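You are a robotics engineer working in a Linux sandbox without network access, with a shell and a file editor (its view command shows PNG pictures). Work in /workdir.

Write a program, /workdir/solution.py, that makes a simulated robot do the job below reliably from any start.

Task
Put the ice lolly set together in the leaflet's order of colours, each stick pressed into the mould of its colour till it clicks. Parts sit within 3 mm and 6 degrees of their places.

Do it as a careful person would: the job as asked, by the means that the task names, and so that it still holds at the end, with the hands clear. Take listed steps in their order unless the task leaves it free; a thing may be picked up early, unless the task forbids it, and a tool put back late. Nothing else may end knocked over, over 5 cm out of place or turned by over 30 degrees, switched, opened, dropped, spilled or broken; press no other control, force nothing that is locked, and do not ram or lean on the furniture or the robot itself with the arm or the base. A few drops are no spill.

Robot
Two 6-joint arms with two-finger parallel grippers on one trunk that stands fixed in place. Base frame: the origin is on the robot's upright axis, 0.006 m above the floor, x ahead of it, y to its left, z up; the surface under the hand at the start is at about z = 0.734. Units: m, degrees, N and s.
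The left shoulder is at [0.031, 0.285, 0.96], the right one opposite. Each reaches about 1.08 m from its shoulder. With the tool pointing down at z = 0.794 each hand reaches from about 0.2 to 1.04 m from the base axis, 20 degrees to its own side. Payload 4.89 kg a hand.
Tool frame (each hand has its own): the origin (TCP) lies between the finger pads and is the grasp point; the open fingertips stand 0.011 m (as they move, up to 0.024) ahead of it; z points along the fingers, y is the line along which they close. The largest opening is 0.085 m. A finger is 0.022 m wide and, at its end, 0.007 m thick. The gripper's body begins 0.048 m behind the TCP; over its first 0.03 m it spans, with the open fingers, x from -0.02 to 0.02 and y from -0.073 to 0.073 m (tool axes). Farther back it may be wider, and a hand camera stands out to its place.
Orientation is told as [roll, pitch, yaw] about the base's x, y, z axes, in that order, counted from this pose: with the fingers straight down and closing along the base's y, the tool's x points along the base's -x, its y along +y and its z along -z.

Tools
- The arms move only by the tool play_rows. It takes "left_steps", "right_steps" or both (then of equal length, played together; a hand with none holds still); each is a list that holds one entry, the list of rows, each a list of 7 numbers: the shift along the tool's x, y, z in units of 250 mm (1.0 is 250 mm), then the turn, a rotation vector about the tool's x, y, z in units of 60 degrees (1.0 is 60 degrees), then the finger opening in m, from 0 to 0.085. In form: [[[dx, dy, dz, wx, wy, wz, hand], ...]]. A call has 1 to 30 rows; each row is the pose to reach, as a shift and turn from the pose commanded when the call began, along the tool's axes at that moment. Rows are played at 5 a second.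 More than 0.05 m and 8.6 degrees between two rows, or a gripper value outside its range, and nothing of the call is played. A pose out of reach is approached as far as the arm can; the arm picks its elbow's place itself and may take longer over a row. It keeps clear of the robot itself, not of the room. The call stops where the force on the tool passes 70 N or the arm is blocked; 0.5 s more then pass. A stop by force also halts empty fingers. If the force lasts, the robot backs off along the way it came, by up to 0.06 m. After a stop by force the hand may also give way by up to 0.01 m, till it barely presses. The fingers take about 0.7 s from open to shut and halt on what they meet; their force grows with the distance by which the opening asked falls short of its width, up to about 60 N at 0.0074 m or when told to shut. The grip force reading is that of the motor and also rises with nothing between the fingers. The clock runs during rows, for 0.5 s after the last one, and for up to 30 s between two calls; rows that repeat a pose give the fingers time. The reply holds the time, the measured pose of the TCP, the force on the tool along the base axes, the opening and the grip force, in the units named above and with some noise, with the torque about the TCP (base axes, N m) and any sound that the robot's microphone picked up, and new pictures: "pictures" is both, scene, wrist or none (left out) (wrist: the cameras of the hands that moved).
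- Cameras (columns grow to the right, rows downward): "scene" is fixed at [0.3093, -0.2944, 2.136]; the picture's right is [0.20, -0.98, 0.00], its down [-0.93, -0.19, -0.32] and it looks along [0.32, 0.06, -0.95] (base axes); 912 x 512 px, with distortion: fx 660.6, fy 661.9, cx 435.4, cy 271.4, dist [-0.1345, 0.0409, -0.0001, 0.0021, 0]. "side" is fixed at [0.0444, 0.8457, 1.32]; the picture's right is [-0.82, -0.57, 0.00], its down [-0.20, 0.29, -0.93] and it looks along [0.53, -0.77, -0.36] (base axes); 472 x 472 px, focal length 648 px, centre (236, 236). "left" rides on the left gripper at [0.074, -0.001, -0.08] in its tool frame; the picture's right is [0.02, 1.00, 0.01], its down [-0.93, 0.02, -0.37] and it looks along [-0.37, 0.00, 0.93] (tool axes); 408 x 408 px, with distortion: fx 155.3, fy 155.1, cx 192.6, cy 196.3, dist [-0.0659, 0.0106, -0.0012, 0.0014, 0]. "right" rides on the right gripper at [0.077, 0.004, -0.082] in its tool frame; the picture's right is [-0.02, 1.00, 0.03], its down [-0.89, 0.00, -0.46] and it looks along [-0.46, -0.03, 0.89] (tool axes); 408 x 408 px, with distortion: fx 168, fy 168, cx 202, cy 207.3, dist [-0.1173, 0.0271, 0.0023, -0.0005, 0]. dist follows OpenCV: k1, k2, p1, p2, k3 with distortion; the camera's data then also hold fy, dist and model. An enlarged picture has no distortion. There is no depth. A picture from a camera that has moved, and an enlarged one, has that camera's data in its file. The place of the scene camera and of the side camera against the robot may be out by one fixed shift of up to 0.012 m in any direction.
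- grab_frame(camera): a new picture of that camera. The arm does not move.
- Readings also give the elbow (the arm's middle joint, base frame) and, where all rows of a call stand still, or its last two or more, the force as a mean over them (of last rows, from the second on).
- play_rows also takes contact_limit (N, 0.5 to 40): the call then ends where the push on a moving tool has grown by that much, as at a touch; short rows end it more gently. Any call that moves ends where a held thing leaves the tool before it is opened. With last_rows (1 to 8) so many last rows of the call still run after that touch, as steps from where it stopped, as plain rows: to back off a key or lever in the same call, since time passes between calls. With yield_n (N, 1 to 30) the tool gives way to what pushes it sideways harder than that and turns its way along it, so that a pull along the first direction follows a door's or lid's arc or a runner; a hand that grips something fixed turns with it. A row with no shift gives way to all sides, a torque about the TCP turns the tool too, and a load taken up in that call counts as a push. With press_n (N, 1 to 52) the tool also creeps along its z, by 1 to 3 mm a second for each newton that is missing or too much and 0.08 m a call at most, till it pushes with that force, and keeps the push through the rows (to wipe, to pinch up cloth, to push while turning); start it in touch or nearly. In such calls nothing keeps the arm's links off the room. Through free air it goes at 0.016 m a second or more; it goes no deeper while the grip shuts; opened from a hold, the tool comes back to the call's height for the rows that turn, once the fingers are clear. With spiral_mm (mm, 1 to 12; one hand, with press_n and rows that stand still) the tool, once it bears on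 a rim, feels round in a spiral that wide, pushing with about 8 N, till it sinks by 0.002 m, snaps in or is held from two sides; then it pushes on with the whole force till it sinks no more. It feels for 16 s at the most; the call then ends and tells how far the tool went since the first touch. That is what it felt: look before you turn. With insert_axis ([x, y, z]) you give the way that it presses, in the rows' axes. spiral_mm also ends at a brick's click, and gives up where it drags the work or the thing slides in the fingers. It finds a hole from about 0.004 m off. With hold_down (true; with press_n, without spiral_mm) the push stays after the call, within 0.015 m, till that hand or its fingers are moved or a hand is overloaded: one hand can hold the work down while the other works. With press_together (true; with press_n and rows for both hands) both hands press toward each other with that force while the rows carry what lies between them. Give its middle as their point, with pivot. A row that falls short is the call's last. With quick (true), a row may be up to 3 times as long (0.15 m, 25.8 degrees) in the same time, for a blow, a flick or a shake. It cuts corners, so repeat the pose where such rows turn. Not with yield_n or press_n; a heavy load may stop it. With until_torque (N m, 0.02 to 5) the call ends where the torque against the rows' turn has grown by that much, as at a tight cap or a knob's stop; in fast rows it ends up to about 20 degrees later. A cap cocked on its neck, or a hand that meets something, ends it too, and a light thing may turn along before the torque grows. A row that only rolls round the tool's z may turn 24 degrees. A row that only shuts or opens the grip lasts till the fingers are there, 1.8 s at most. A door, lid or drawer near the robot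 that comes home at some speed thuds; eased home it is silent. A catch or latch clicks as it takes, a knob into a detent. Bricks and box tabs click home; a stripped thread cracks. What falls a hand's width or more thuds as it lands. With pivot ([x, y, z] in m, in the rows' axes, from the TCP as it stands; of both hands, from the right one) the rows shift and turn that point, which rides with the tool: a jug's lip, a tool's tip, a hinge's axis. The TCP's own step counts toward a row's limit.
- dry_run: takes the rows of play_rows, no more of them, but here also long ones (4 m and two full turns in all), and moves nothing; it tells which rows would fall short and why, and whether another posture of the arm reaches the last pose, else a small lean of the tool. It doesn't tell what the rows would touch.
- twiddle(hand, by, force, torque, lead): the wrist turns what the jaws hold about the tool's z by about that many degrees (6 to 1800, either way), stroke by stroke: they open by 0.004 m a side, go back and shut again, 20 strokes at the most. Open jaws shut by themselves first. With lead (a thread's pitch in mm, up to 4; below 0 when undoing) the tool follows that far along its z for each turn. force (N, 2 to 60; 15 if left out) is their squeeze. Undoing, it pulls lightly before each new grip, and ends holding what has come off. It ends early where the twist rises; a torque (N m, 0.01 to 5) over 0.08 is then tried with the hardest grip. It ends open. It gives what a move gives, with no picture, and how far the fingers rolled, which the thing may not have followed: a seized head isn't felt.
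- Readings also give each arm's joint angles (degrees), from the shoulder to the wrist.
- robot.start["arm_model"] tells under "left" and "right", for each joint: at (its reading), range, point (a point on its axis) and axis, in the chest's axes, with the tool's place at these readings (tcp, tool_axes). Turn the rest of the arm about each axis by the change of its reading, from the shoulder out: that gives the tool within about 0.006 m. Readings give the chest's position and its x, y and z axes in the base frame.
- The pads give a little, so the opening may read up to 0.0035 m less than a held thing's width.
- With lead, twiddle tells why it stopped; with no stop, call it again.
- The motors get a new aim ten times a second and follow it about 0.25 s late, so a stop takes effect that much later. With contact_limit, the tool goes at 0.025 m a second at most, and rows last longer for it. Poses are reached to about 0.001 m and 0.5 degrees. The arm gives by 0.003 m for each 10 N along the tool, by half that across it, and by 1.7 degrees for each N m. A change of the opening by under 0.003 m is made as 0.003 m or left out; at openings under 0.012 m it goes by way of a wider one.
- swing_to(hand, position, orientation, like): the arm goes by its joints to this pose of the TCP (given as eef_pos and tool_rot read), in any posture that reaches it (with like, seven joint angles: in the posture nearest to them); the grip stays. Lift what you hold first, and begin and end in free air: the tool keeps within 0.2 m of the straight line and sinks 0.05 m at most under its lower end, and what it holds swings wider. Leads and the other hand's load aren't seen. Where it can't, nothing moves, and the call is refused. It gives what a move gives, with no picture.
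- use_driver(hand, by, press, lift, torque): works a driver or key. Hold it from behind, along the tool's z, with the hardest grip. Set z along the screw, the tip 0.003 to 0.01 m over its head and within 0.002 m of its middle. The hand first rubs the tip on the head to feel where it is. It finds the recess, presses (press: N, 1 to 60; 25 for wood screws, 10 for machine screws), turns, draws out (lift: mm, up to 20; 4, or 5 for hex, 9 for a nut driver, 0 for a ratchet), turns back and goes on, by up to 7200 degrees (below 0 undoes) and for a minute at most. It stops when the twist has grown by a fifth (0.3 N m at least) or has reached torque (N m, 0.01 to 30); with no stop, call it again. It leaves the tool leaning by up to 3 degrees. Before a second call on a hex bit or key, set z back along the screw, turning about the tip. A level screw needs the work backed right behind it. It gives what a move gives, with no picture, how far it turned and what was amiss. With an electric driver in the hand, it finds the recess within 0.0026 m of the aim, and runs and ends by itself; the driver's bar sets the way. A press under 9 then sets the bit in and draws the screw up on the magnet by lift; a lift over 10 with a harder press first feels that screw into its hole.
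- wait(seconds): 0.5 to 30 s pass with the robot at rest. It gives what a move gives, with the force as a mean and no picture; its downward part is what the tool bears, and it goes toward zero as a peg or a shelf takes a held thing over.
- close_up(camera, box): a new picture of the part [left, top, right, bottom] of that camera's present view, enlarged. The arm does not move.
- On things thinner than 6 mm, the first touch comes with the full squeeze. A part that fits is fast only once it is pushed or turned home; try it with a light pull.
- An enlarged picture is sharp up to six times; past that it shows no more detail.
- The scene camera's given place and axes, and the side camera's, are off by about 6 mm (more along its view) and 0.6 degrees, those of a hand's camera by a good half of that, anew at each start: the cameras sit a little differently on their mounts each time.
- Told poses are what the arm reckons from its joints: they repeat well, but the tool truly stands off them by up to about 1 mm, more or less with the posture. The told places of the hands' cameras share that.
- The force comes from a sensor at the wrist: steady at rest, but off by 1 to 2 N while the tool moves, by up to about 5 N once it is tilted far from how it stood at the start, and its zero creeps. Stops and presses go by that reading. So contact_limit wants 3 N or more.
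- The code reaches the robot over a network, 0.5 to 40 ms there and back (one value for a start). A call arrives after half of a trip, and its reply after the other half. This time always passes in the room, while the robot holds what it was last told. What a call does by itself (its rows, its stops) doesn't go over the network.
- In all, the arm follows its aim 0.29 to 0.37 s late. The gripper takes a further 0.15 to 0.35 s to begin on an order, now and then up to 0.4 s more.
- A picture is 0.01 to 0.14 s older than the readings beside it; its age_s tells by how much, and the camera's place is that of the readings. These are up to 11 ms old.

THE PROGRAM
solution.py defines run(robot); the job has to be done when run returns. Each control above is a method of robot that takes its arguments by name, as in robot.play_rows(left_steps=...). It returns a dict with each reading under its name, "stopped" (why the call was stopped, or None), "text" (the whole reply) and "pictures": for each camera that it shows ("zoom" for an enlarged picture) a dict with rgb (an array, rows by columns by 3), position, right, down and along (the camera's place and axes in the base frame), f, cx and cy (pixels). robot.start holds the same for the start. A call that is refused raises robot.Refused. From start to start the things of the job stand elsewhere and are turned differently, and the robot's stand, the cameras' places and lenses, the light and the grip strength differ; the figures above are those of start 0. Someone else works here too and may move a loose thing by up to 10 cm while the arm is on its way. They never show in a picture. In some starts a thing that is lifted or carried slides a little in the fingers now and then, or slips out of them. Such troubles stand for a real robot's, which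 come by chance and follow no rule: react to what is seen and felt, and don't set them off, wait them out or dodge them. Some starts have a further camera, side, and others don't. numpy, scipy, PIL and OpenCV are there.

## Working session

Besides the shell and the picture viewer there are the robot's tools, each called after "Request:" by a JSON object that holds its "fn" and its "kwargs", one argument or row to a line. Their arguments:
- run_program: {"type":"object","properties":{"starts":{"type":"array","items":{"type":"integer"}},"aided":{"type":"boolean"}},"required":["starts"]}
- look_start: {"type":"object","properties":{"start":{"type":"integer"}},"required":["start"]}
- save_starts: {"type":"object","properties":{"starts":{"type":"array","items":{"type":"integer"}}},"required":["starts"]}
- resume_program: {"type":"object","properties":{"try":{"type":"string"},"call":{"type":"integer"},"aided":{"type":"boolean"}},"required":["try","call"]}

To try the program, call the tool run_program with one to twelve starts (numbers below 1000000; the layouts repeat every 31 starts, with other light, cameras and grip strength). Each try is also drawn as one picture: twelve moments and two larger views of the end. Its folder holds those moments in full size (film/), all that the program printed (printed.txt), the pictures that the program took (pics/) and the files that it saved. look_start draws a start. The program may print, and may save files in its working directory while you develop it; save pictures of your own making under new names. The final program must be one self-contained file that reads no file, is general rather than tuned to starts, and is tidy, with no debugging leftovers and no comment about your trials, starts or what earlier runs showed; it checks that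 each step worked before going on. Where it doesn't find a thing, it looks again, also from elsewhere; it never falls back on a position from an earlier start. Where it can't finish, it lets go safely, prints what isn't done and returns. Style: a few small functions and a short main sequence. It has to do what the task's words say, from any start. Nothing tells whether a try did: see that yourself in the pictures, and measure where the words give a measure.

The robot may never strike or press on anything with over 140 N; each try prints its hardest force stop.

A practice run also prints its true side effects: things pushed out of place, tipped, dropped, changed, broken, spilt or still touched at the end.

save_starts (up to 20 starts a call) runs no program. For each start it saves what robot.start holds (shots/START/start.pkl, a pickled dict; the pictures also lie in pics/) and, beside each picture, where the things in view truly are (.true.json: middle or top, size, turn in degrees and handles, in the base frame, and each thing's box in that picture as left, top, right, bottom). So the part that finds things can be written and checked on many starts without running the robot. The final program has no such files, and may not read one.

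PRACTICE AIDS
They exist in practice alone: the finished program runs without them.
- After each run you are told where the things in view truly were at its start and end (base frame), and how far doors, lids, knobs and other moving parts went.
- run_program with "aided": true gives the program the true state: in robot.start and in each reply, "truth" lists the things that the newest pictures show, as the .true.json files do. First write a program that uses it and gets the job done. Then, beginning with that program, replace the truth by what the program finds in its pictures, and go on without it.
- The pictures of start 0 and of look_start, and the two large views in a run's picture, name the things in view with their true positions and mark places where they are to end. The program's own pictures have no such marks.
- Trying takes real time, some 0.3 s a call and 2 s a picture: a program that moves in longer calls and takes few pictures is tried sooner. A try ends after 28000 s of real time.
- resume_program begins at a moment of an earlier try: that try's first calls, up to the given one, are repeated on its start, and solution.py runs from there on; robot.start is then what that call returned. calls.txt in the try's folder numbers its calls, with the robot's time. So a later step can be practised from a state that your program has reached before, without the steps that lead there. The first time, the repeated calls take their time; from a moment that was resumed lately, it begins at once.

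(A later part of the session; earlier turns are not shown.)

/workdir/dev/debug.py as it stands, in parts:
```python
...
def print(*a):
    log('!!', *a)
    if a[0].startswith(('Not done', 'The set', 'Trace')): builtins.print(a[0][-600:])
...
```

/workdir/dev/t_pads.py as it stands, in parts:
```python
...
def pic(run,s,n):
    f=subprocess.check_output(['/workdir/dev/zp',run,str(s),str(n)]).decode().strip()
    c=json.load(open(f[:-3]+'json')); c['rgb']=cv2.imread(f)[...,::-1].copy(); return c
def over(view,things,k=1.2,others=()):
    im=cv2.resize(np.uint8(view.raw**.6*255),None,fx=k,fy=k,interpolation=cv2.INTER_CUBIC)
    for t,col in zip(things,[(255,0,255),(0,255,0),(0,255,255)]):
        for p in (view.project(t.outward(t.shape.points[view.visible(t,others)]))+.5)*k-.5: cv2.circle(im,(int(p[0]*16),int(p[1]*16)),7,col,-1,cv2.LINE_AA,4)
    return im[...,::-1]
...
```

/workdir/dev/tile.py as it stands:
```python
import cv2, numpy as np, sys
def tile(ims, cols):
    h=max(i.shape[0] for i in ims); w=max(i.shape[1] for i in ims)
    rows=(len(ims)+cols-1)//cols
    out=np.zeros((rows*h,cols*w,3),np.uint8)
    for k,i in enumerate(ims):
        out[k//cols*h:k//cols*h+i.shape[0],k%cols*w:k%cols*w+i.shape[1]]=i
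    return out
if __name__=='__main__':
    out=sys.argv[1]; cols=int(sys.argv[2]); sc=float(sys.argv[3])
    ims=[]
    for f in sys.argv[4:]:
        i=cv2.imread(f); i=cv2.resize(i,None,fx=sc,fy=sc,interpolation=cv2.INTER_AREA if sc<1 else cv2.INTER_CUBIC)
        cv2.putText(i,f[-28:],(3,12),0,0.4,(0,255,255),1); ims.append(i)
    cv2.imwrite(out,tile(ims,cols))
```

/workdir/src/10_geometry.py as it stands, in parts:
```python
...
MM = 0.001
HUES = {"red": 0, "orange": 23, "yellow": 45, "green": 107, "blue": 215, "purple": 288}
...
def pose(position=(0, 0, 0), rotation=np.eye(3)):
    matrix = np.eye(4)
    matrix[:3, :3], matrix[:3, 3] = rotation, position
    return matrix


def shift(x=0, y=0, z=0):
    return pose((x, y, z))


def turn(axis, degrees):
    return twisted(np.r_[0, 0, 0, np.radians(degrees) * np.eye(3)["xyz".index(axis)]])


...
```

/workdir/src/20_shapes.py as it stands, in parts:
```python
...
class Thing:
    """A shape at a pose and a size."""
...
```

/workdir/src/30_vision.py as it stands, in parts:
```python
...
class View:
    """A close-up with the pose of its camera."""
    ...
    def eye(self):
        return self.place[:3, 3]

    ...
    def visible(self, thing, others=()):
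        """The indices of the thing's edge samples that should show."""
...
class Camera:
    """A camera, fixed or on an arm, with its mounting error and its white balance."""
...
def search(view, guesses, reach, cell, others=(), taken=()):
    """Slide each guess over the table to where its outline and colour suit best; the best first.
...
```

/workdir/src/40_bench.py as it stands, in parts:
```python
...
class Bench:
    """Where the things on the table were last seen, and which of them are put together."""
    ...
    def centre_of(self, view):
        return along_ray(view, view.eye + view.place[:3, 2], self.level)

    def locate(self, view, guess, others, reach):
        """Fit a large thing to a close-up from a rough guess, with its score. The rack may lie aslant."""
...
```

```bash
cd /workdir && cat src/30_vision.py; cat dev/ld.py
```

```text
# ---------------------------------------------------------------- pictures

def told_pose(picture):
    return pose(picture["position"], np.transpose([picture[k] for k in ("right", "down", "along")]))


def sample(image, pixels):
    pixels = np.float32(pixels)
    return cv2.remap(image, pixels[..., 0], pixels[..., 1], cv2.INTER_LINEAR)


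def edge_field(rgb):
    """The squared colour gradient with its angle doubled, so that both polarities look alike."""
    smooth = cv2.GaussianBlur(np.sqrt(rgb + 0.03), (0, 0), 0.8)
    dx, dy = cv2.Scharr(smooth, -1, 1, 0) / 32, cv2.Scharr(smooth, -1, 0, 1) / 32
    return np.dstack([dot(dx, dx) - dot(dy, dy), 2 * dot(dx, dy)])


def strength(field, angle):
    """How strong an edge is whose normal has that angle."""
    return np.sqrt(np.maximum(field[..., 0] * np.cos(2 * angle) + field[..., 1] * np.sin(2 * angle), 0))


def hue_gap(hue, reference):
    return (hue - reference + 180) % 360 - 180


class View:
    """A close-up with the pose of its camera."""

    def __init__(self, camera, picture, fingers=()):
        self.camera, self.told, self.fingers = camera, told_pose(picture), list(fingers)
        self.focal, self.centre = picture["f"], np.array([picture["cx"], picture["cy"]])
        self.raw = np.float32(picture["rgb"]) / 255
        self.edges = edge_field(self.raw)
        self.grain = 0.003 + 2 * np.sqrt(np.median(norm(self.edges[::4, ::4], axis=2)))

    @property
    def place(self):
        return self.told @ self.camera.error

    @property
    def eye(self):
        return self.place[:3, 3]

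    def project(self, points):
        local = apply(inv(self.place), points)
        return self.centre + self.focal * local[..., :2] / np.maximum(local[..., 2:], MM)

    def flat(self, plane, half_width, half_height, cell):
        """The picture as if it were painted on a plane, in cells of a given size."""
        xs, ys = (cell * np.arange(-round(h / cell), round(h / cell) + 1) for h in (half_width, half_height))
        grid = np.dstack(np.broadcast_arrays(xs, ys[:, None], 0))
        blur = 0.35 * cell * self.focal / norm(plane[:3, 3] - self.eye)
        return sample(cv2.GaussianBlur(self.raw, (0, 0), blur), self.project(apply(plane, grid)))

    def colours(self, points):
        return sample(self.raw, self.project(points)[None])

    def visible(self, thing, others=()):
        """The indices of the thing's edge samples that should show."""
        shape = thing.shape
        ray = thing.inward(self.eye) - shape.points
        first, second = dot(ray, shape.first) > 0, dot(ray, shape.second) > 0
        shown = np.flatnonzero((first != second) | (shape.sharp & first))
        points = thing.outward(shape.probes[shown])
        pixels = self.project(points)
        keep = ((pixels > 3) & (pixels < np.array(self.raw.shape[1::-1]) - 4)).all(1)
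        for other in [thing, *others, *self.fingers]:
            keep[keep] = ~other.hides(points[keep], self.eye)
        return shown[keep]


class Camera:
    """A camera, fixed or on an arm, with its mounting error and its white balance."""

    def __init__(self, robot, name, arm=None):
        self.robot, self.name, self.arm = robot, name, arm
        self.frame = robot.start["pictures"].get(name) or robot.grab_frame(camera=name)["pictures"][name]
        self.mount = inv(arm.place) @ told_pose(self.frame) if arm else told_pose(self.frame)
        self.error, self.gains, self.hues = np.eye(4), np.ones(3), dict(HUES)

    @property
    def place(self):
        return (self.arm.place if self.arm else np.eye(4)) @ self.mount @ self.error

    def tones(self, rgb):
        """Hue, saturation and overexposure of pixels. Overexposure turns warm hues toward yellow."""
        hue, saturation, _ = cv2.split(cv2.cvtColor(np.float32(rgb * self.gains), cv2.COLOR_RGB2HSV))
        return hue, saturation, ramp(rgb.max(2), 0.88, 0.98)

    def likeness(self, rgb, colour):
        """How much each pixel looks like a colour, from 0 to 1."""
        hue, saturation, glare = self.tones(rgb)
        if colour == "grey":
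            return ramp(-saturation, -0.35, -0.2) * rgb.any(2)
        if colour == "pale blue":
            return ramp(-abs(hue - 190), -70, -45) * ramp(saturation, 0.01, 0.06)
        off = hue_gap(hue, self.hues[colour])
        if HUES[colour] < 60:
            return ramp(8 * glare - abs(off - 8 * glare), -15, -9) * ramp(saturation, 0.3, 0.85)
        return ramp(-abs(off), -35, -20) * ramp(saturation, 0.2, 0.4)

    def close_up(self, box):
        picture = self.robot.close_up(camera=self.name, box=[int(v) for v in box])["pictures"]["zoom"]
        return View(self, picture, [gripper(self.arm.place, self.arm.width, False)] if self.arm else [])

    def overview(self):
        return self.close_up([0, 0, *self.frame["rgb"].shape[1::-1]])

    def look(self, point, radius):
        """A close-up of what lies within a radius of a point."""
        frame, local = self.frame, apply(inv(self.place), point)
        depth, size = max(local[2], 0.02), np.array(frame["rgb"].shape[1::-1])
        k1, k2 = (0, 0) if frame.get("dist") is None else frame["dist"][:2]
        square = min(norm(local[:2] / depth) ** 2, 3)
        pixel = frame["f"] * local[:2] / depth * (1 + k1 * square + k2 * square ** 2) + (frame["cx"], frame["cy"])
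        half = np.clip(frame["f"] * radius / depth, size.min() / 12, size.min() / 2)
        pixel = np.clip(pixel, half, size - half)
        return self.close_up([*(pixel - half), *(pixel + half)])


# ---------------------------------------------------------------- fitting shapes to pictures

Match = namedtuple("Match", "view thing shown pixels normals weights")
Freedom = namedtuple("Freedom", "doubt effect change")


def projected(view, thing, shown):
    """The shown edge samples as points, as pixels and with their normals in the picture."""
    points = thing.outward(thing.shape.points[shown])
    pixels = view.project(points)
    along = unit(view.project(points + MM * thing.shape.tangents[shown] @ thing.place[:3, :3].T) - pixels)
    return points, pixels, along[:, ::-1] * (1, -1)


def scan(view, thing, reach, others=()):
    """The thing at the few shifts within a reach that put it best on the picture's edges."""
    shown = view.visible(thing, others)
    if len(shown) < 20:
        return []
    points, _, normals = projected(view, thing, shown[::len(shown) // 150 + 1])
    shifts = reach * np.array(list(itertools.product(np.linspace(-1, 1, 21), repeat=3))) @ view.place[:3, :3].T
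    field = cv2.GaussianBlur(view.edges, (0, 0), 0.03 * reach * view.focal / norm(thing.middle - view.eye))
    edges = strength(sample(field, view.project(points + shifts[:, None])), np.arctan2(*normals.T[::-1]))
    scores = (edges / (edges + 2 * view.grain)).mean(1)
    return [thing.at(pose(step) @ thing.place) for step in shifts[np.argsort(-scores)[:5]]]


def match(view, thing, shown, reach):
    """For each shown edge sample, the picture's edge that lies within reach of it."""
    _, pixels, normals = projected(view, thing, shown)
    span = max(3, round(reach * view.focal / norm(thing.middle - view.eye)))
    offsets = np.arange(-span - 1, span + 2)
    lines = pixels[:, None] + offsets[:, None] * normals[:, None]
    profile = strength(sample(view.edges, lines), np.arctan2(normals[:, 1:], normals[:, :1]))
    before, here, after = profile[:, :-2], profile[:, 1:-1], profile[:, 2:]
    quality = ((here > before) & (here >= after)) * here ** 2 / (here + view.grain) ** 2
    best = np.arange(len(shown)), (quality * np.exp(-(offsets[1:-1] / span) ** 2)).argmax(1)
    fraction = (after - before)[best] / (2 * (2 * here - before - after)[best] + 1e-9)
    found = pixels + normals * (best[1] - span + np.clip(fraction, -0.5, 0.5))[:, None]
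    return Match(view, thing, shown, found, normals, ramp(quality[best], 0.1, 0.5))


def misfit(found):
    """The matched points, how far each lies off its edge, and the direction in which that grows."""
    view, place = found.view, found.view.place
    points = found.thing.outward(found.thing.shape.points[found.shown])
    across = np.c_[found.normals, dot(found.normals, view.centre - found.pixels) / view.focal]
    across = unit(across) @ place[:3, :3].T
    return points, dot(points - place[:3, 3], across), across


def agreement(matches, tolerance):
    """The share of the shown edges that the pictures bear out."""
    lengths = np.concatenate([m.thing.shape.lengths[m.shown] for m in matches])
    hits = np.concatenate([m.weights * np.exp(-(misfit(m)[1] / tolerance) ** 2) for m in matches])
    return lengths @ hits / max(lengths.sum() + 0.01, 0.12)


def rigid(concerns, frame, change, shift_doubt, turn_doubt):
    """The freedom to shift (mm) and turn (degrees) in a frame, for the matches that it concerns."""
    def effect(found, points, across):
        lever = np.cross(points - frame(found)[:3, 3], across)
        return np.c_[across @ frame(found)[:3, :3], lever @ frame(found)[:3, :3]] * concerns(found)
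    return Freedom(np.r_[np.ones(3) * shift_doubt * MM, np.ones(3) * np.radians(turn_doubt)], effect, change)


def movable(things, shift_doubt, turn_doubt, frame=None):
    """The freedom of things to move as one."""
    frame = pose(things[0].middle) if frame is None else frame

    def change(step):
        for thing in things:
            thing.place = frame @ twisted(step) @ inv(frame) @ thing.place
    return rigid(lambda m: m.thing in things, lambda m: frame, change, shift_doubt, turn_doubt)


def resizable(things, doubt):
    """The freedom of things to grow by one common share."""
    def effect(found, points, across):
        return dot(points - found.thing.place[:3, 3], across)[:, None] * (found.thing in things)

    def change(step):
        for thing in things:
            thing.size *= 1 + step[0]
    return Freedom(np.array([doubt]), effect, change)


def mounting(camera, shift_doubt, turn_doubt):
    """The freedom of a camera to sit off its told pose in all its views."""
    def change(step):
        camera.error = camera.error @ inv(twisted(step))
    return rigid(lambda m: m.view.camera is camera, lambda m: m.view.place, change, shift_doubt, turn_doubt)


def standpoint(view, shift_doubt, turn_doubt):
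    """The freedom of one view to have been taken a little off its told pose."""
    def change(step):
        view.told = view.told @ inv(twisted(step))
    return rigid(lambda m: m.view is view, lambda m: view.place, change, shift_doubt, turn_doubt)


def adjust(freedoms, reaches, matcher):
    """Robust least squares on the freedoms, with matches that are taken anew for each reach."""
    doubt = np.concatenate([freedom.doubt for freedom in freedoms])
    ends = np.cumsum([len(freedom.doubt) for freedom in freedoms])
    total = np.zeros(len(doubt))
    for reach in reaches:
        matches = matcher(reach * MM)
        for spread in (reach / 2 * MM, reach / 4 * MM):
            normal, slope = np.eye(len(doubt)), total.copy()
            for found in matches:
                points, off, across = misfit(found)
                effect = np.hstack([freedom.effect(found, points, across) for freedom in freedoms]) * doubt
                weights = 0.1 * found.weights * spread ** 2 / (spread ** 2 + off ** 2) ** 2
                normal += effect.T * weights @ effect
                slope += effect.T * weights @ off
            step = -np.linalg.solve(normal, slope)
            total += step
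            for freedom, part in zip(freedoms, np.split(step * doubt, ends)):
                freedom.change(part)


def fit(things, view, freedoms, others, reaches=(4, 3, 2, 1.5, 1, 1)):
    """Move the things onto their edges in a view. Gives the agreement and the last matches."""
    def matcher(reach):
        shown = [view.visible(thing, [t for t in [*things, *others] if t is not thing]) for thing in things]
        return [match(view, thing, samples, reach) for thing, samples in zip(things, shown) if len(samples)]
    adjust(freedoms, reaches, matcher)
    matches = matcher(reaches[-1] * MM)
    return agreement(matches, 0.7 * reaches[-1] * MM) if matches else 0, matches


def search(view, guesses, reach, cell, others=(), taken=()):
    """Slide each guess over the table to where its outline and colour suit best; the best first.

    The others may hide it, and the colour of what is taken does not count for it.
    """
    plane, eye = pose(np.median(guesses[0].outward(guesses[0].shape.points), 0)), view.eye
    slack, half = round(reach / cell), round((reach + 1.4 * max(g.shape.radius for g in guesses)) / cell)
    image = view.flat(plane, half * cell, half * cell, cell)
    field = edge_field(image)
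    size = np.sqrt(norm(field, axis=2)) + 1e-6
    maps = [(strength(field, k * np.pi / 12) / size) ** 12 * size / (size + 0.012) for k in range(12)]
    maps = [cv2.blur(cv2.dilate(np.float32(m), np.ones((3, 3))), (3, 3)) for m in maps]
    maps = np.uint8(255 * np.array(maps + [view.camera.likeness(image, guesses[0].colour)]))
    windows = np.lib.stride_tricks.sliding_window_view(maps, (2 * slack + 1,) * 2, axis=(1, 2))

    def on_plane(points):
        return (eye + (points - eye) * (plane[2, 3] - eye[2]) / (points[:, 2:] - eye[2]) - plane[:3, 3]) / cell

    def mean(layers, cells):
        columns, rows = np.clip(np.rint(cells[:, :2]).astype(int) + half - slack, 0, 2 * (half - slack)).T
        return windows[layers, rows, columns].sum(0, np.uint16) / (255.0 * len(rows))

    for thing in taken:
        cells = np.int32(on_plane(thing.outward(thing.shape.points))[:, :2] + half)
        cv2.fillConvexPoly(maps[12], cv2.convexHull(cells), 0)
    results = []
    for guess in guesses:
        shape, shown = guess.shape, view.visible(guess, others)
        if len(shown) > 20:
            shown = shown[::len(shown) // 150 + 1]
            cells = on_plane(guess.outward(shape.points[shown]))
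            along = on_plane(guess.outward(shape.points[shown] + MM * shape.tangents[shown])) - cells
            layers = np.rint(np.arctan2(along[:, 0], -along[:, 1]) * 12 / np.pi).astype(int) % 12
            score = mean(layers, cells) + 0.5 * mean(12, on_plane(guess.outward(shape.inner[shown[::3]])))
            row, column = np.unravel_index(score.argmax(), score.shape)
            step = cell * (guess.middle[2] - eye[2]) / (plane[2, 3] - eye[2])
            place = shift((column - slack) * step, (row - slack) * step) @ guess.place
            results.append((score[row, column], guess.at(place)))
    return sorted(results, key=lambda result: -result[0])


import sys, pickle, glob, types
sys.path.insert(0, '/workdir')
src = ''.join(open(f).read() for f in sorted(glob.glob('/workdir/src/*.py')))
exec(compile(src, 'src', 'exec'), globals())
np.set_printoptions(precision=2, suppress=True, linewidth=200)
def load(path):
    d = pickle.load(open(path, 'rb')); b = Bench(d['level']); b.size, b.order, b.size_doubt = d['size'], d['order'], 0
    b.things = {k: Thing(*v) for k, v in d['things'].items()}; b.built = [b.things[k] for k in d['built']]
    arms = []
    for side in MIRRORS:
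        a = Arm.__new__(Arm); a.side = side; a.home = a.place = MIRRORS[side] @ HOME @ MIRRORS[side]; a.part = a.grasp = None; a.width = a.opening = WIDE_OPEN
        a.camera = types.SimpleNamespace(mount=d['cams'][side][2]); arms.append(a)
    return b, arms
```

```bash
cd /workdir && python dev/tile.py v/a.jpg 2 1 runs/026_start48/pics/004_zoom.png runs/026_start53/pics/004_zoom.png; head -14 runs/026_start48/calls.txt; grep -n "leaflet" runs/*_start17/log.txt runs/*_start22/log.txt | head; grep -h "fixture leaflet" runs/02[3-6]*/log.txt | awk '{print $5,$6}' | sort | uniq -c
```

```text
1 2.4 s play_rows
2 5.9 s play_rows
3 5.9 s close_up
4 6.5 s close_up
5 6.8 s close_up
6 7.1 s close_up
7 7.2 s close_up
8 7.3 s close_up
9 7.4 s close_up
10 7.5 s close_up
11 7.7 s close_up
12 7.9 s close_up
13 8.2 s close_up
14 12.5 s play_rows
runs/021_start17/log.txt:3:[6 #10] fixture leaflet True 0.17 d3
runs/021_start17/log.txt:6:[38 #39] cal [('s', 'rack', 0.98), ('s', 'mould b', 0.77), ('s', 'leaflet', 0.68), ('s', 'stand', 0.82), ('s', 'stick b', 0.7), ('l', 'mould b', 0.59), ('l', 'rack', 0.92), ('l', 'stand', 0.45), ('l', 'stand', 0.45), ('l', 'pads', 0.89), ('r', 'stick b', 0.59), ('r', 'stand', 0.75), ('r', 'stand', 0.81), ('r', 'pads', 0.88)]
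runs/021_start22/log.txt:3:[6 #10] fixture leaflet True 0.19 d3
runs/021_start22/log.txt:6:[34 #32] cal [('s', 'rack', 0.87), ('s', 'mould b', 0.74), ('s', 'leaflet', 0.61), ('s', 'stand', 0.82), ('s', 'stick b', 0.78), ('l', 'mould b', 0.6), ('l', 'rack', 0.85), ('l', 'stand', 0.72), ('l', 'stand', 0.84), ('l', 'pads', 0.89), ('r', 'stick b', 0.7), ('r', 'stand', 0.83), ('r', 'stand', 0.67), ('r', 'pads', 0.87)]
      2 False 0
      1 False 0.0
      2 False 0.05
      1 False 0.06
      2 False 0.07
      1 False 0.08
      2 False 0.09
      2 False 0.1
      4 False 0.11
      3 False 0.12
      3 False 0.13
      6 False 0.14
      3 False 0.15
      3 False 0.16
      4 False 0.17
      1 False 0.18
      1 False 0.19
      3 False 0.2
      5 False 0.21
      1 False 0.22
      1 False 0.23
      1 False 0.27
      1 False 0.3
      1 False 0.36
      1 False 0.37
      1 False 0.56
      4 True 0.14
      2 True 0.15
      1 True 0.16
      7 True 0.17
      2 True 0.18
      4 True 0.19
      3 True 0.2
      1 True 0.28
      3 True 0.6
      4 True 0.61
      1 True 0.62
      3 True 0.63
      1 True 0.64
```

View /workdir/v/a.jpg

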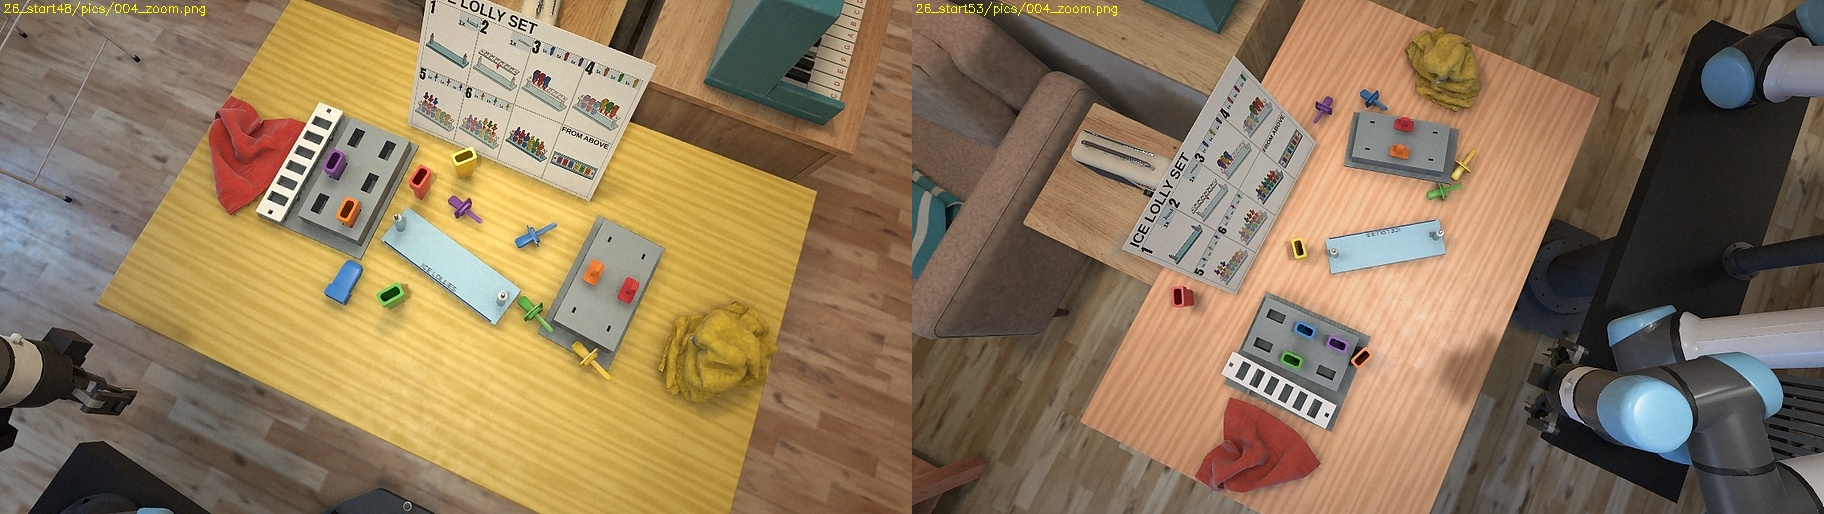

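```bash
cd /workdir && cat dev/t_pads.py; cat src/20_shapes.py; cat > dev/t_leaf.py <<'E'
from t_pads import *
import time
for run,s in (('026',48),('026',53),('026',49),('026',50),('026',51)):
    cl=[int(l.split()[0]) for l in open(f'runs/{run}_start{s}/calls.txt') if 'close_up' in l]
    cam=Camera.__new__(Camera); cam.error,cam.gains,cam.hues,cam.arm=np.eye(4),np.ones(3),dict(HUES),None
    ov=View(cam,pic(run,s,cl[0])); cu=View(cam,pic(run,s,cl[3])); n=[]
    b=Bench(.74); b.size=1
    spot=pose(b.centre_of(ov))
    guesses = [Thing('leaflet', spot @ shift(0.15) @ turn("z", yaw) @ turn("x", 60), 1, 'grey') for yaw in range(-126, -53, 3)]
    r=search(ov,guesses,.55,5*MM)
    print(s,[(round(float(a),2),(t.middle*100).round().tolist()) for a,t in r[:4]])
    g=r[0][1]; sc,t=b.locate(cu,g,[],.046); print(sc,len(cu.visible(t)),t.size,(t.middle-g.middle)*1000)
    cv2.imwrite(f'v/l{s}.jpg',over(cu,[t],1))
E
cd /workdir && PYTHONPATH=dev python dev/t_leaf.py; python dev/tile.py v/a.jpg 2 1 v/l48.jpg v/l53.jpg v/l49.jpg v/l50.jpg
```

```text
import sys; sys.path.insert(0,'/workdir/dev')
from ld import *
import json,re,subprocess
def pic(run,s,n):
    f=subprocess.check_output(['/workdir/dev/zp',run,str(s),str(n)]).decode().strip()
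    c=json.load(open(f[:-3]+'json')); c['rgb']=cv2.imread(f)[...,::-1].copy(); return c
def over(view,things,k=1.2,others=()):
    im=cv2.resize(np.uint8(view.raw**.6*255),None,fx=k,fy=k,interpolation=cv2.INTER_CUBIC)
    for t,col in zip(things,[(255,0,255),(0,255,0),(0,255,255)]):
        for p in (view.project(t.outward(t.shape.points[view.visible(t,others)]))+.5)*k-.5: cv2.circle(im,(int(p[0]*16),int(p[1]*16)),7,col,-1,cv2.LINE_AA,4)
    return im[...,::-1]
if __name__=='__main__':
  ims=[]
  for s in (5,1,2,3,4,6,7,12):
    d=pickle.load(open(sorted(glob.glob(f'runs/018_start{s}/bench*'))[0],'rb'))
    n=[int(re.search(r'#(\d+)',l)[1]) for l in open(f'runs/018_start{s}/log.txt') if '] cal [' in l][-1]
    cl=[int(l.split()[0]) for l in open(f'runs/018_start{s}/calls.txt') if 'close_up' in l and int(l.split()[0])<=n]
    for side,k in (('left',cl[-5]),('right',cl[-1])):
        cam=types.SimpleNamespace(error=np.eye(4)); view=View(cam,pic('018',s,k)); err,_,mount=d['cams'][side]
        known=Thing('pads',view.told@inv(mount),shape=Shape(pads(85.2),spacing=1.0))
        import time; t0=time.time(); trials=scan(view,known,0.012)
        res=[(fit([t],view,[movable([t],5,.5,view.place)],[],(1.5,1,1,.7,.7))[0],t) for t in trials]
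        sc,t=best_of(res); cal=known.at(view.told@inv(err)@inv(mount))
        print(s,side,round(time.time()-t0,1),np.array(sorted(r[0] for r in res)[::-1][:5]),(t.middle-known.middle)@known.place[:3,:3]*1000,'cal',(cal.middle-known.middle)@known.place[:3,:3]*1000)
        if s in(5,12): ims.append(over(view,[t],2.2)[250:700])
  cv2.imwrite('v/a.jpg',np.vstack([np.hstack(ims[:2]),np.hstack(ims[2:])]))
# ---------------------------------------------------------------- shapes

def ring(width, depth, z, radius=0, x=0, y=0):
    """The corners of a level rectangle, rounded by a radius."""
    corners = []
    for quarter, (sx, sy) in enumerate([(1, 1), (-1, 1), (-1, -1), (1, -1)]):
        for angle in np.radians(90 * quarter + np.array([0, 30, 60, 90] if radius else [0])):
            corners.append((x + sx * (width / 2 - radius) + radius * np.cos(angle),
                            y + sy * (depth / 2 - radius) + radius * np.sin(angle), z))
    return corners


def block(width, depth, bottom, top, radius=0, x=0, y=0):
    return ring(width, depth, bottom, radius, x, y) + ring(width, depth, top, radius, x, y)


def hull_edges(hull):
    """Each edge of a convex hull: its two ends and the normals of its two faces."""
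    normals = hull.equations[:, :3]
    for face, neighbours in enumerate(hull.neighbors):
        for corner, other in enumerate(neighbours):
            if other > face and normals[face] @ normals[other] < 0.9999:
                start, end = hull.points[np.delete(hull.simplices[face], corner)]
                yield start, end, normals[face], normals[other], hull.points.mean(0)


class Shape:
    """A body of convex pieces with outlines marked on its top, and sample points on all edges.

    Where the pieces join without a seam, the edges are taken from an outline instead.
    """

    def __init__(self, pieces, marks=(), spacing=2.5, outline=None):
        hulls = [ConvexHull(np.array(piece) * MM) for piece in pieces]
        self.planes = [np.unique(hull.equations.round(7), axis=0) for hull in hulls]
        self.lows = np.array([hull.min_bound for hull in hulls])
        self.highs = np.array([hull.max_bound for hull in hulls])
        self.middle = (self.lows.min(0) + self.highs.max(0)) / 2
        self.radius = norm(self.highs.max(0) - self.middle)
        edges = [edge for piece in outline or pieces for edge in hull_edges(ConvexHull(np.array(piece) * MM))]
        for mark in marks:
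            corners, up = np.array(mark) * MM, np.array([0, 0, 1.0])
            sides = zip(corners, np.roll(corners, 1, 0)) if len(corners) > 2 else [corners]
            edges += [(start, end, up, -up, start) for start, end in sides]
        samples, lengths = [], []
        for start, end, first, second, core in edges:
            length = norm(end - start)
            count = max(round(length / (spacing * MM)), int(length > 0.5 * MM))
            for share in (np.arange(count) + 0.5) / max(count, 1):
                point = start + share * (end - start)
                samples.append((point, unit(end - start), first, second, 0.75 * point + 0.25 * core))
                lengths.append(length / count)
        self.points, self.tangents, self.first, self.second, self.inner = np.swapaxes(samples, 0, 1)
        self.lengths = np.array(lengths)
        self.sharp = dot(self.first, self.second) < 0.6
        self.probes = self.points + 1.5 * MM * self.first * (dot(self.first, self.second) == -1)[:, None]


PITCH, PIN_X, POST_TOP, PIN_TOP = 38, 127, 72, 88
RACK_WIDTH, RACK_TOP = 58, 8
COLLAR, MOULD_TOP, GUARD, STICK_TOP = 62, 84, 51, 90
SLOTS = [PITCH * (k - 2.5) for k in range(6)]
POCKETS = list(itertools.product((-80, 0, 80), (-36, 36)))

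SHAPES = {
    "stand": Shape([block(289, 88.5, 0, 14)]
                   + [block(18, 18, 14, POST_TOP, 9, x) for x in (-PIN_X, PIN_X)]
                   + [block(8, 8, POST_TOP, PIN_TOP - 1.5, 4, x) + ring(5, 5, PIN_TOP, 2.5, x)
                      for x in (-PIN_X, PIN_X)],
                   [[(-135, -41.4, 14), (135, -41.4, 14)]], 5),
    "rack": Shape([block(276, 8.5, 0, RACK_TOP, y=y) for y in (-24.75, 24.75)]
                  + [block(17, RACK_WIDTH, 0, RACK_TOP, x=x + PITCH / 2) for x in SLOTS[:-1]]
                  + [block(32.5, RACK_WIDTH, 0, RACK_TOP, x=x) for x in (-121.75, 121.75)],
                  [ring(21, 41, RACK_TOP, x=x) for x in SLOTS] + [ring(9, 9, RACK_TOP, x=x) for x in (-PIN_X, PIN_X)],
                  6, [block(276, RACK_WIDTH, 0, RACK_TOP)]),
    "mould": Shape([ring(12.5, 24, 0, 3) + ring(18, 35, 5, 4) + block(20, 40, 16, COLLAR, 5),
                    block(27, 47, COLLAR, MOULD_TOP, 5)], [ring(15, 35, MOULD_TOP - 1.5, 4.5)]),
    "stick": Shape([ring(2, 6, 0, 0.8) + block(3.6, 10, 3, 44, 1.5),
                    ring(11.2, 31.2, 44, 3.7) + block(14.2, 34.2, 45.5, GUARD, 4.5),
                    block(27, 47, GUARD, 54, 5),
                    ring(9.7, 18, 54, 3.5) + ring(11.5, 21, 85.5, 3.5) + ring(8.2, 16, STICK_TOP, 3)],
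                   [ring(8.2, 16, STICK_TOP, 3)]),
    "mould board": Shape([block(280, 240, 0, 6, x=-5, y=41), block(240, 135, 6, 46)],
                         [ring(42, 22, 46, x=x, y=y) for x, y in POCKETS], 8),
    "stick board": Shape([block(280, 150, 0, 6, x=-5), block(232, 122, 6, 46)],
                         [ring(11, 5, 46, x=x, y=y) for x, y in POCKETS], 8),
    "table": Shape([block(3000, 3000, -500, 0)], spacing=3000),
    "leaflet": Shape([block(420, 300, -2, 0, y=150)],
                     [ring(402, 261, 0, y=137), [(-201, 137, 0), (201, 137, 0)]]
                     + [[(x, 7, 0), (x, 268, 0)] for x in (-100.5, 0, 100.5)], 12),
}


def fingertip(opening):
    """How far the fingertips stand ahead of the TCP at an opening."""
    return np.sqrt(0.05715 ** 2 - (opening / 2 - 0.005) ** 2) - 0.0324


def pads(opening):
    """The two finger pads, each in two layers, for an opening in millimetres."""
    tip = fingertip(opening * MM) / MM
    outline = [(side * x, tip - z) for side in (-1, 1) for x, z in ((7, 0), (9.25, 1), (11, 3.5), (11, 37))]
    return [[(x, side * (opening / 2 + y), z) for x, z in outline for y in layer]
            for side in (-1, 1) for layer in ((0, 1.5), (1.5, 6.5))]


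@lru_cache(None)
def gripper_shape(opening, with_camera):
    """The whole hand, for an opening in millimetres."""
    tip, face = fingertip(opening * MM) / MM, opening / 2
    pieces = [ring(30, 30, -49) + block(40, 86, -102, -80), block(80, 80, -250, -100, 40),
              block(24, 35, -130, -84, x=-44)] + [block(45, 40, -128, -80, x=85)] * with_camera
    pad = [(x, face + y, tip - z) for x, z in ((8, 0), (11, 3), (11, 37)) for y in (0, 6.7)]
    back = [(7, face + y, tip - z) for y, z in ((6, 6.5), (11, 6.5), (13.6, 11), (13.6, 42), (6, 42))]
    links = [(13, face + 1, tip - 40), (13, face + 14, tip - 40), (13, face + 33, tip - 46),
             (19.5, face + 1, tip - 62), (19.5, 6, -88), (19.5, 20, -88), (8, 68, tip - 94)]
    pieces += [[(sx * x, sy * y, z) for x, y, z in piece for sx in (-1, 1)]
               for piece in (pad, back, links) for sy in (-1, 1)]
    return Shape(pieces, spacing=5)


class Thing:
    """A shape at a pose and a size."""

    def __init__(self, kind, place, size=1.0, colour=None, shape=None):
        self.kind, self.place, self.size, self.colour = kind, place, size, colour
        self.shape, self.clicked = shape or SHAPES[kind], False

    def __str__(self):
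        return f"{self.colour} {self.kind}" if self.colour in HUES else self.kind

    def at(self, place):
        return Thing(self.kind, place, self.size, self.colour, self.shape)

    def outward(self, points):
        return apply(self.place, self.size * np.asarray(points))

    def inward(self, points):
        return (points - self.place[:3, 3]) @ self.place[:3, :3] / self.size

    @property
    def middle(self):
        return self.outward(self.shape.middle)

    @property
    def points(self):
        return self.outward(self.shape.points)

    def hides(self, points, eye):
        """Which of the points it hides from an eye."""
        points, eye = self.inward(points), self.inward(eye)
        hidden = np.zeros(len(points), bool)
        toward = self.shape.middle - eye
        near = toward @ toward - (unit(points - eye) @ toward) ** 2 < self.shape.radius ** 2
        for planes in self.shape.planes if near.any() else ():
            height = points[near] @ planes[:, :3].T + planes[:, 3] + 0.15 * MM
            slope = (eye - points[near]) @ planes[:, :3].T + 1e-12
            enter = np.where(slope < 0, -height / slope, 0).max(1)
            leave = np.where(slope > 0, -height / slope, 1).min(1)
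            hidden[near] |= enter < leave
        return hidden

    def gap(self, points, enough=0.01):
        """How near the points come to it, if nearer than enough; below zero inside."""
        local, shape, least = self.inward(points), self.shape, enough / self.size
        local = local[norm(local - shape.middle, axis=1) < shape.radius + least]
        for planes, low, high in zip(shape.planes, shape.lows, shape.highs) if len(local) else ():
            near = local[((local > low - max(least, 0)) & (local < high + max(least, 0))).all(1)]
            least = (near @ planes[:, :3].T + planes[:, 3]).max(1).min(initial=least)
        return least * self.size


def gripper(place, opening, with_camera=True):
    return Thing("gripper", place, shape=gripper_shape(round(opening / MM), with_camera))


def clearance(thing, others, enough):
    """The least gap between a thing and the others, if less than enough."""
    points, middle = thing.points, thing.middle
    for other in others:
        if norm(other.middle - middle) < 1.1 * (thing.shape.radius + other.shape.radius) + enough:
            gap = other.gap(points, enough + 0.01)
            if gap < enough + 0.009:
                enough = min(gap, thing.gap(other.points, enough))
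    return enough

Traceback (most recent call last):
  File "/workdir/dev/t_leaf.py", line 1, in <module>
    from t_pads import *
  File "/workdir/dev/t_pads.py", line 2, in <module>
    from ld import *
  File "/workdir/dev/ld.py", line 4, in <module>
    exec(compile(src, 'src', 'exec'), globals())
    ~~~~^^^^^^^^^^^^^^^^^^^^^^^^^^^^^^^^^^^^^^^^
  File "src", line 10, in <module>
ModuleNotFoundError: No module named 'cv2'
[ WARN:0@0.008] global loadsave.cpp:275 findDecoder imread_('v/l48.jpg'): can't open/read file: check file path/integrity
Traceback (most recent call last):
  File "/workdir/dev/tile.py", line 13, in <module>
    i=cv2.imread(f); i=cv2.resize(i,None,fx=sc,fy=sc,interpolation=cv2.INTER_AREA if sc<1 else cv2.INTER_CUBIC)
                       ~~~~~~~~~~^^^^^^^^^^^^^^^^^^^^^^^^^^^^^^^^^^^^^^^^^^^^^^^^^^^^^^^^^^^^^^^^^^^^^^^^^^^^^^
cv2.error: OpenCV(4.12.0) /io/opencv/modules/imgproc/src/resize.cpp:4208: error: (-215:Assertion failed) !ssize.empty() in function 'resize'
```

View /workdir/v/a.jpg

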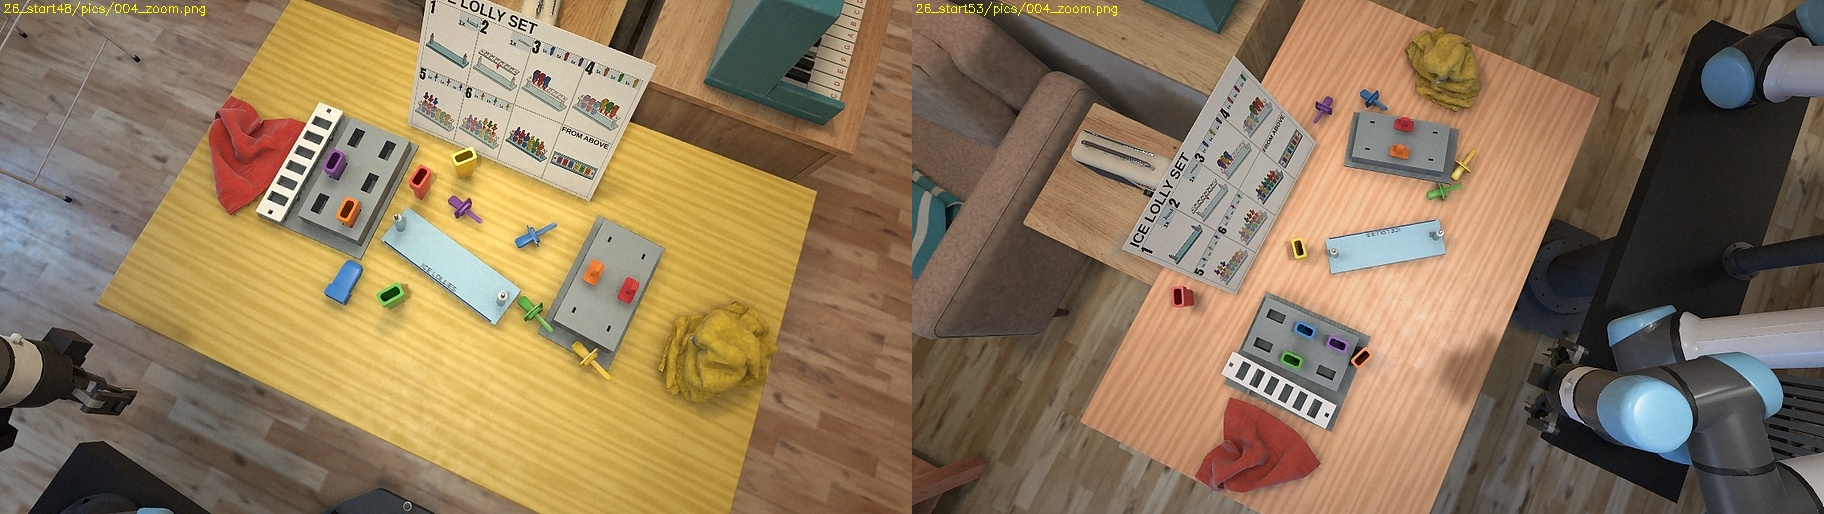

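```bash
cd /workdir && python dev/t_leaf.py && python dev/tile.py v/a.jpg 2 1 v/l48.jpg v/l53.jpg v/l49.jpg v/l50.jpg
```

```text
48 [(1.14, [109.0, 18.0, 87.0]), (1.11, [109.0, 18.0, 87.0]), (1.11, [109.0, 19.0, 87.0]), (1.07, [109.0, 19.0, 87.0])]
0.363700275907459 328 1.0126713608354354 [12.55  6.69  1.68]
53 [(1.15, [101.0, 33.0, 87.0]), (1.13, [102.0, 33.0, 87.0]), (1.13, [101.0, 34.0, 87.0]), (1.09, [101.0, 33.0, 87.0])]
0.2770487600286992 369 1.0041338166139413 [7.3  1.06 0.55]
49 [(1.13, [107.0, 13.0, 87.0]), (1.12, [108.0, 12.0, 87.0]), (1.1, [107.0, 12.0, 87.0]), (1.09, [107.0, 13.0, 87.0])]
0.7493788018636756 40 1.0048405377218097 [-5.53  2.75  0.63]
50 [(0.97, [113.0, 17.0, 87.0]), (0.95, [113.0, 17.0, 87.0]), (0.91, [113.0, 17.0, 87.0]), (0.89, [113.0, 17.0, 87.0])]
0.5615256978189247 369 1.0131203994225735 [-4.17  0.77  1.67]
51 [(1.13, [112.0, 10.0, 87.0]), (1.11, [113.0, 9.0, 87.0]), (1.11, [112.0, 9.0, 87.0]), (1.09, [112.0, 10.0, 87.0])]
0.5765028255287648 369 1.0119558896832728 [14.14 -5.85  1.53]
```

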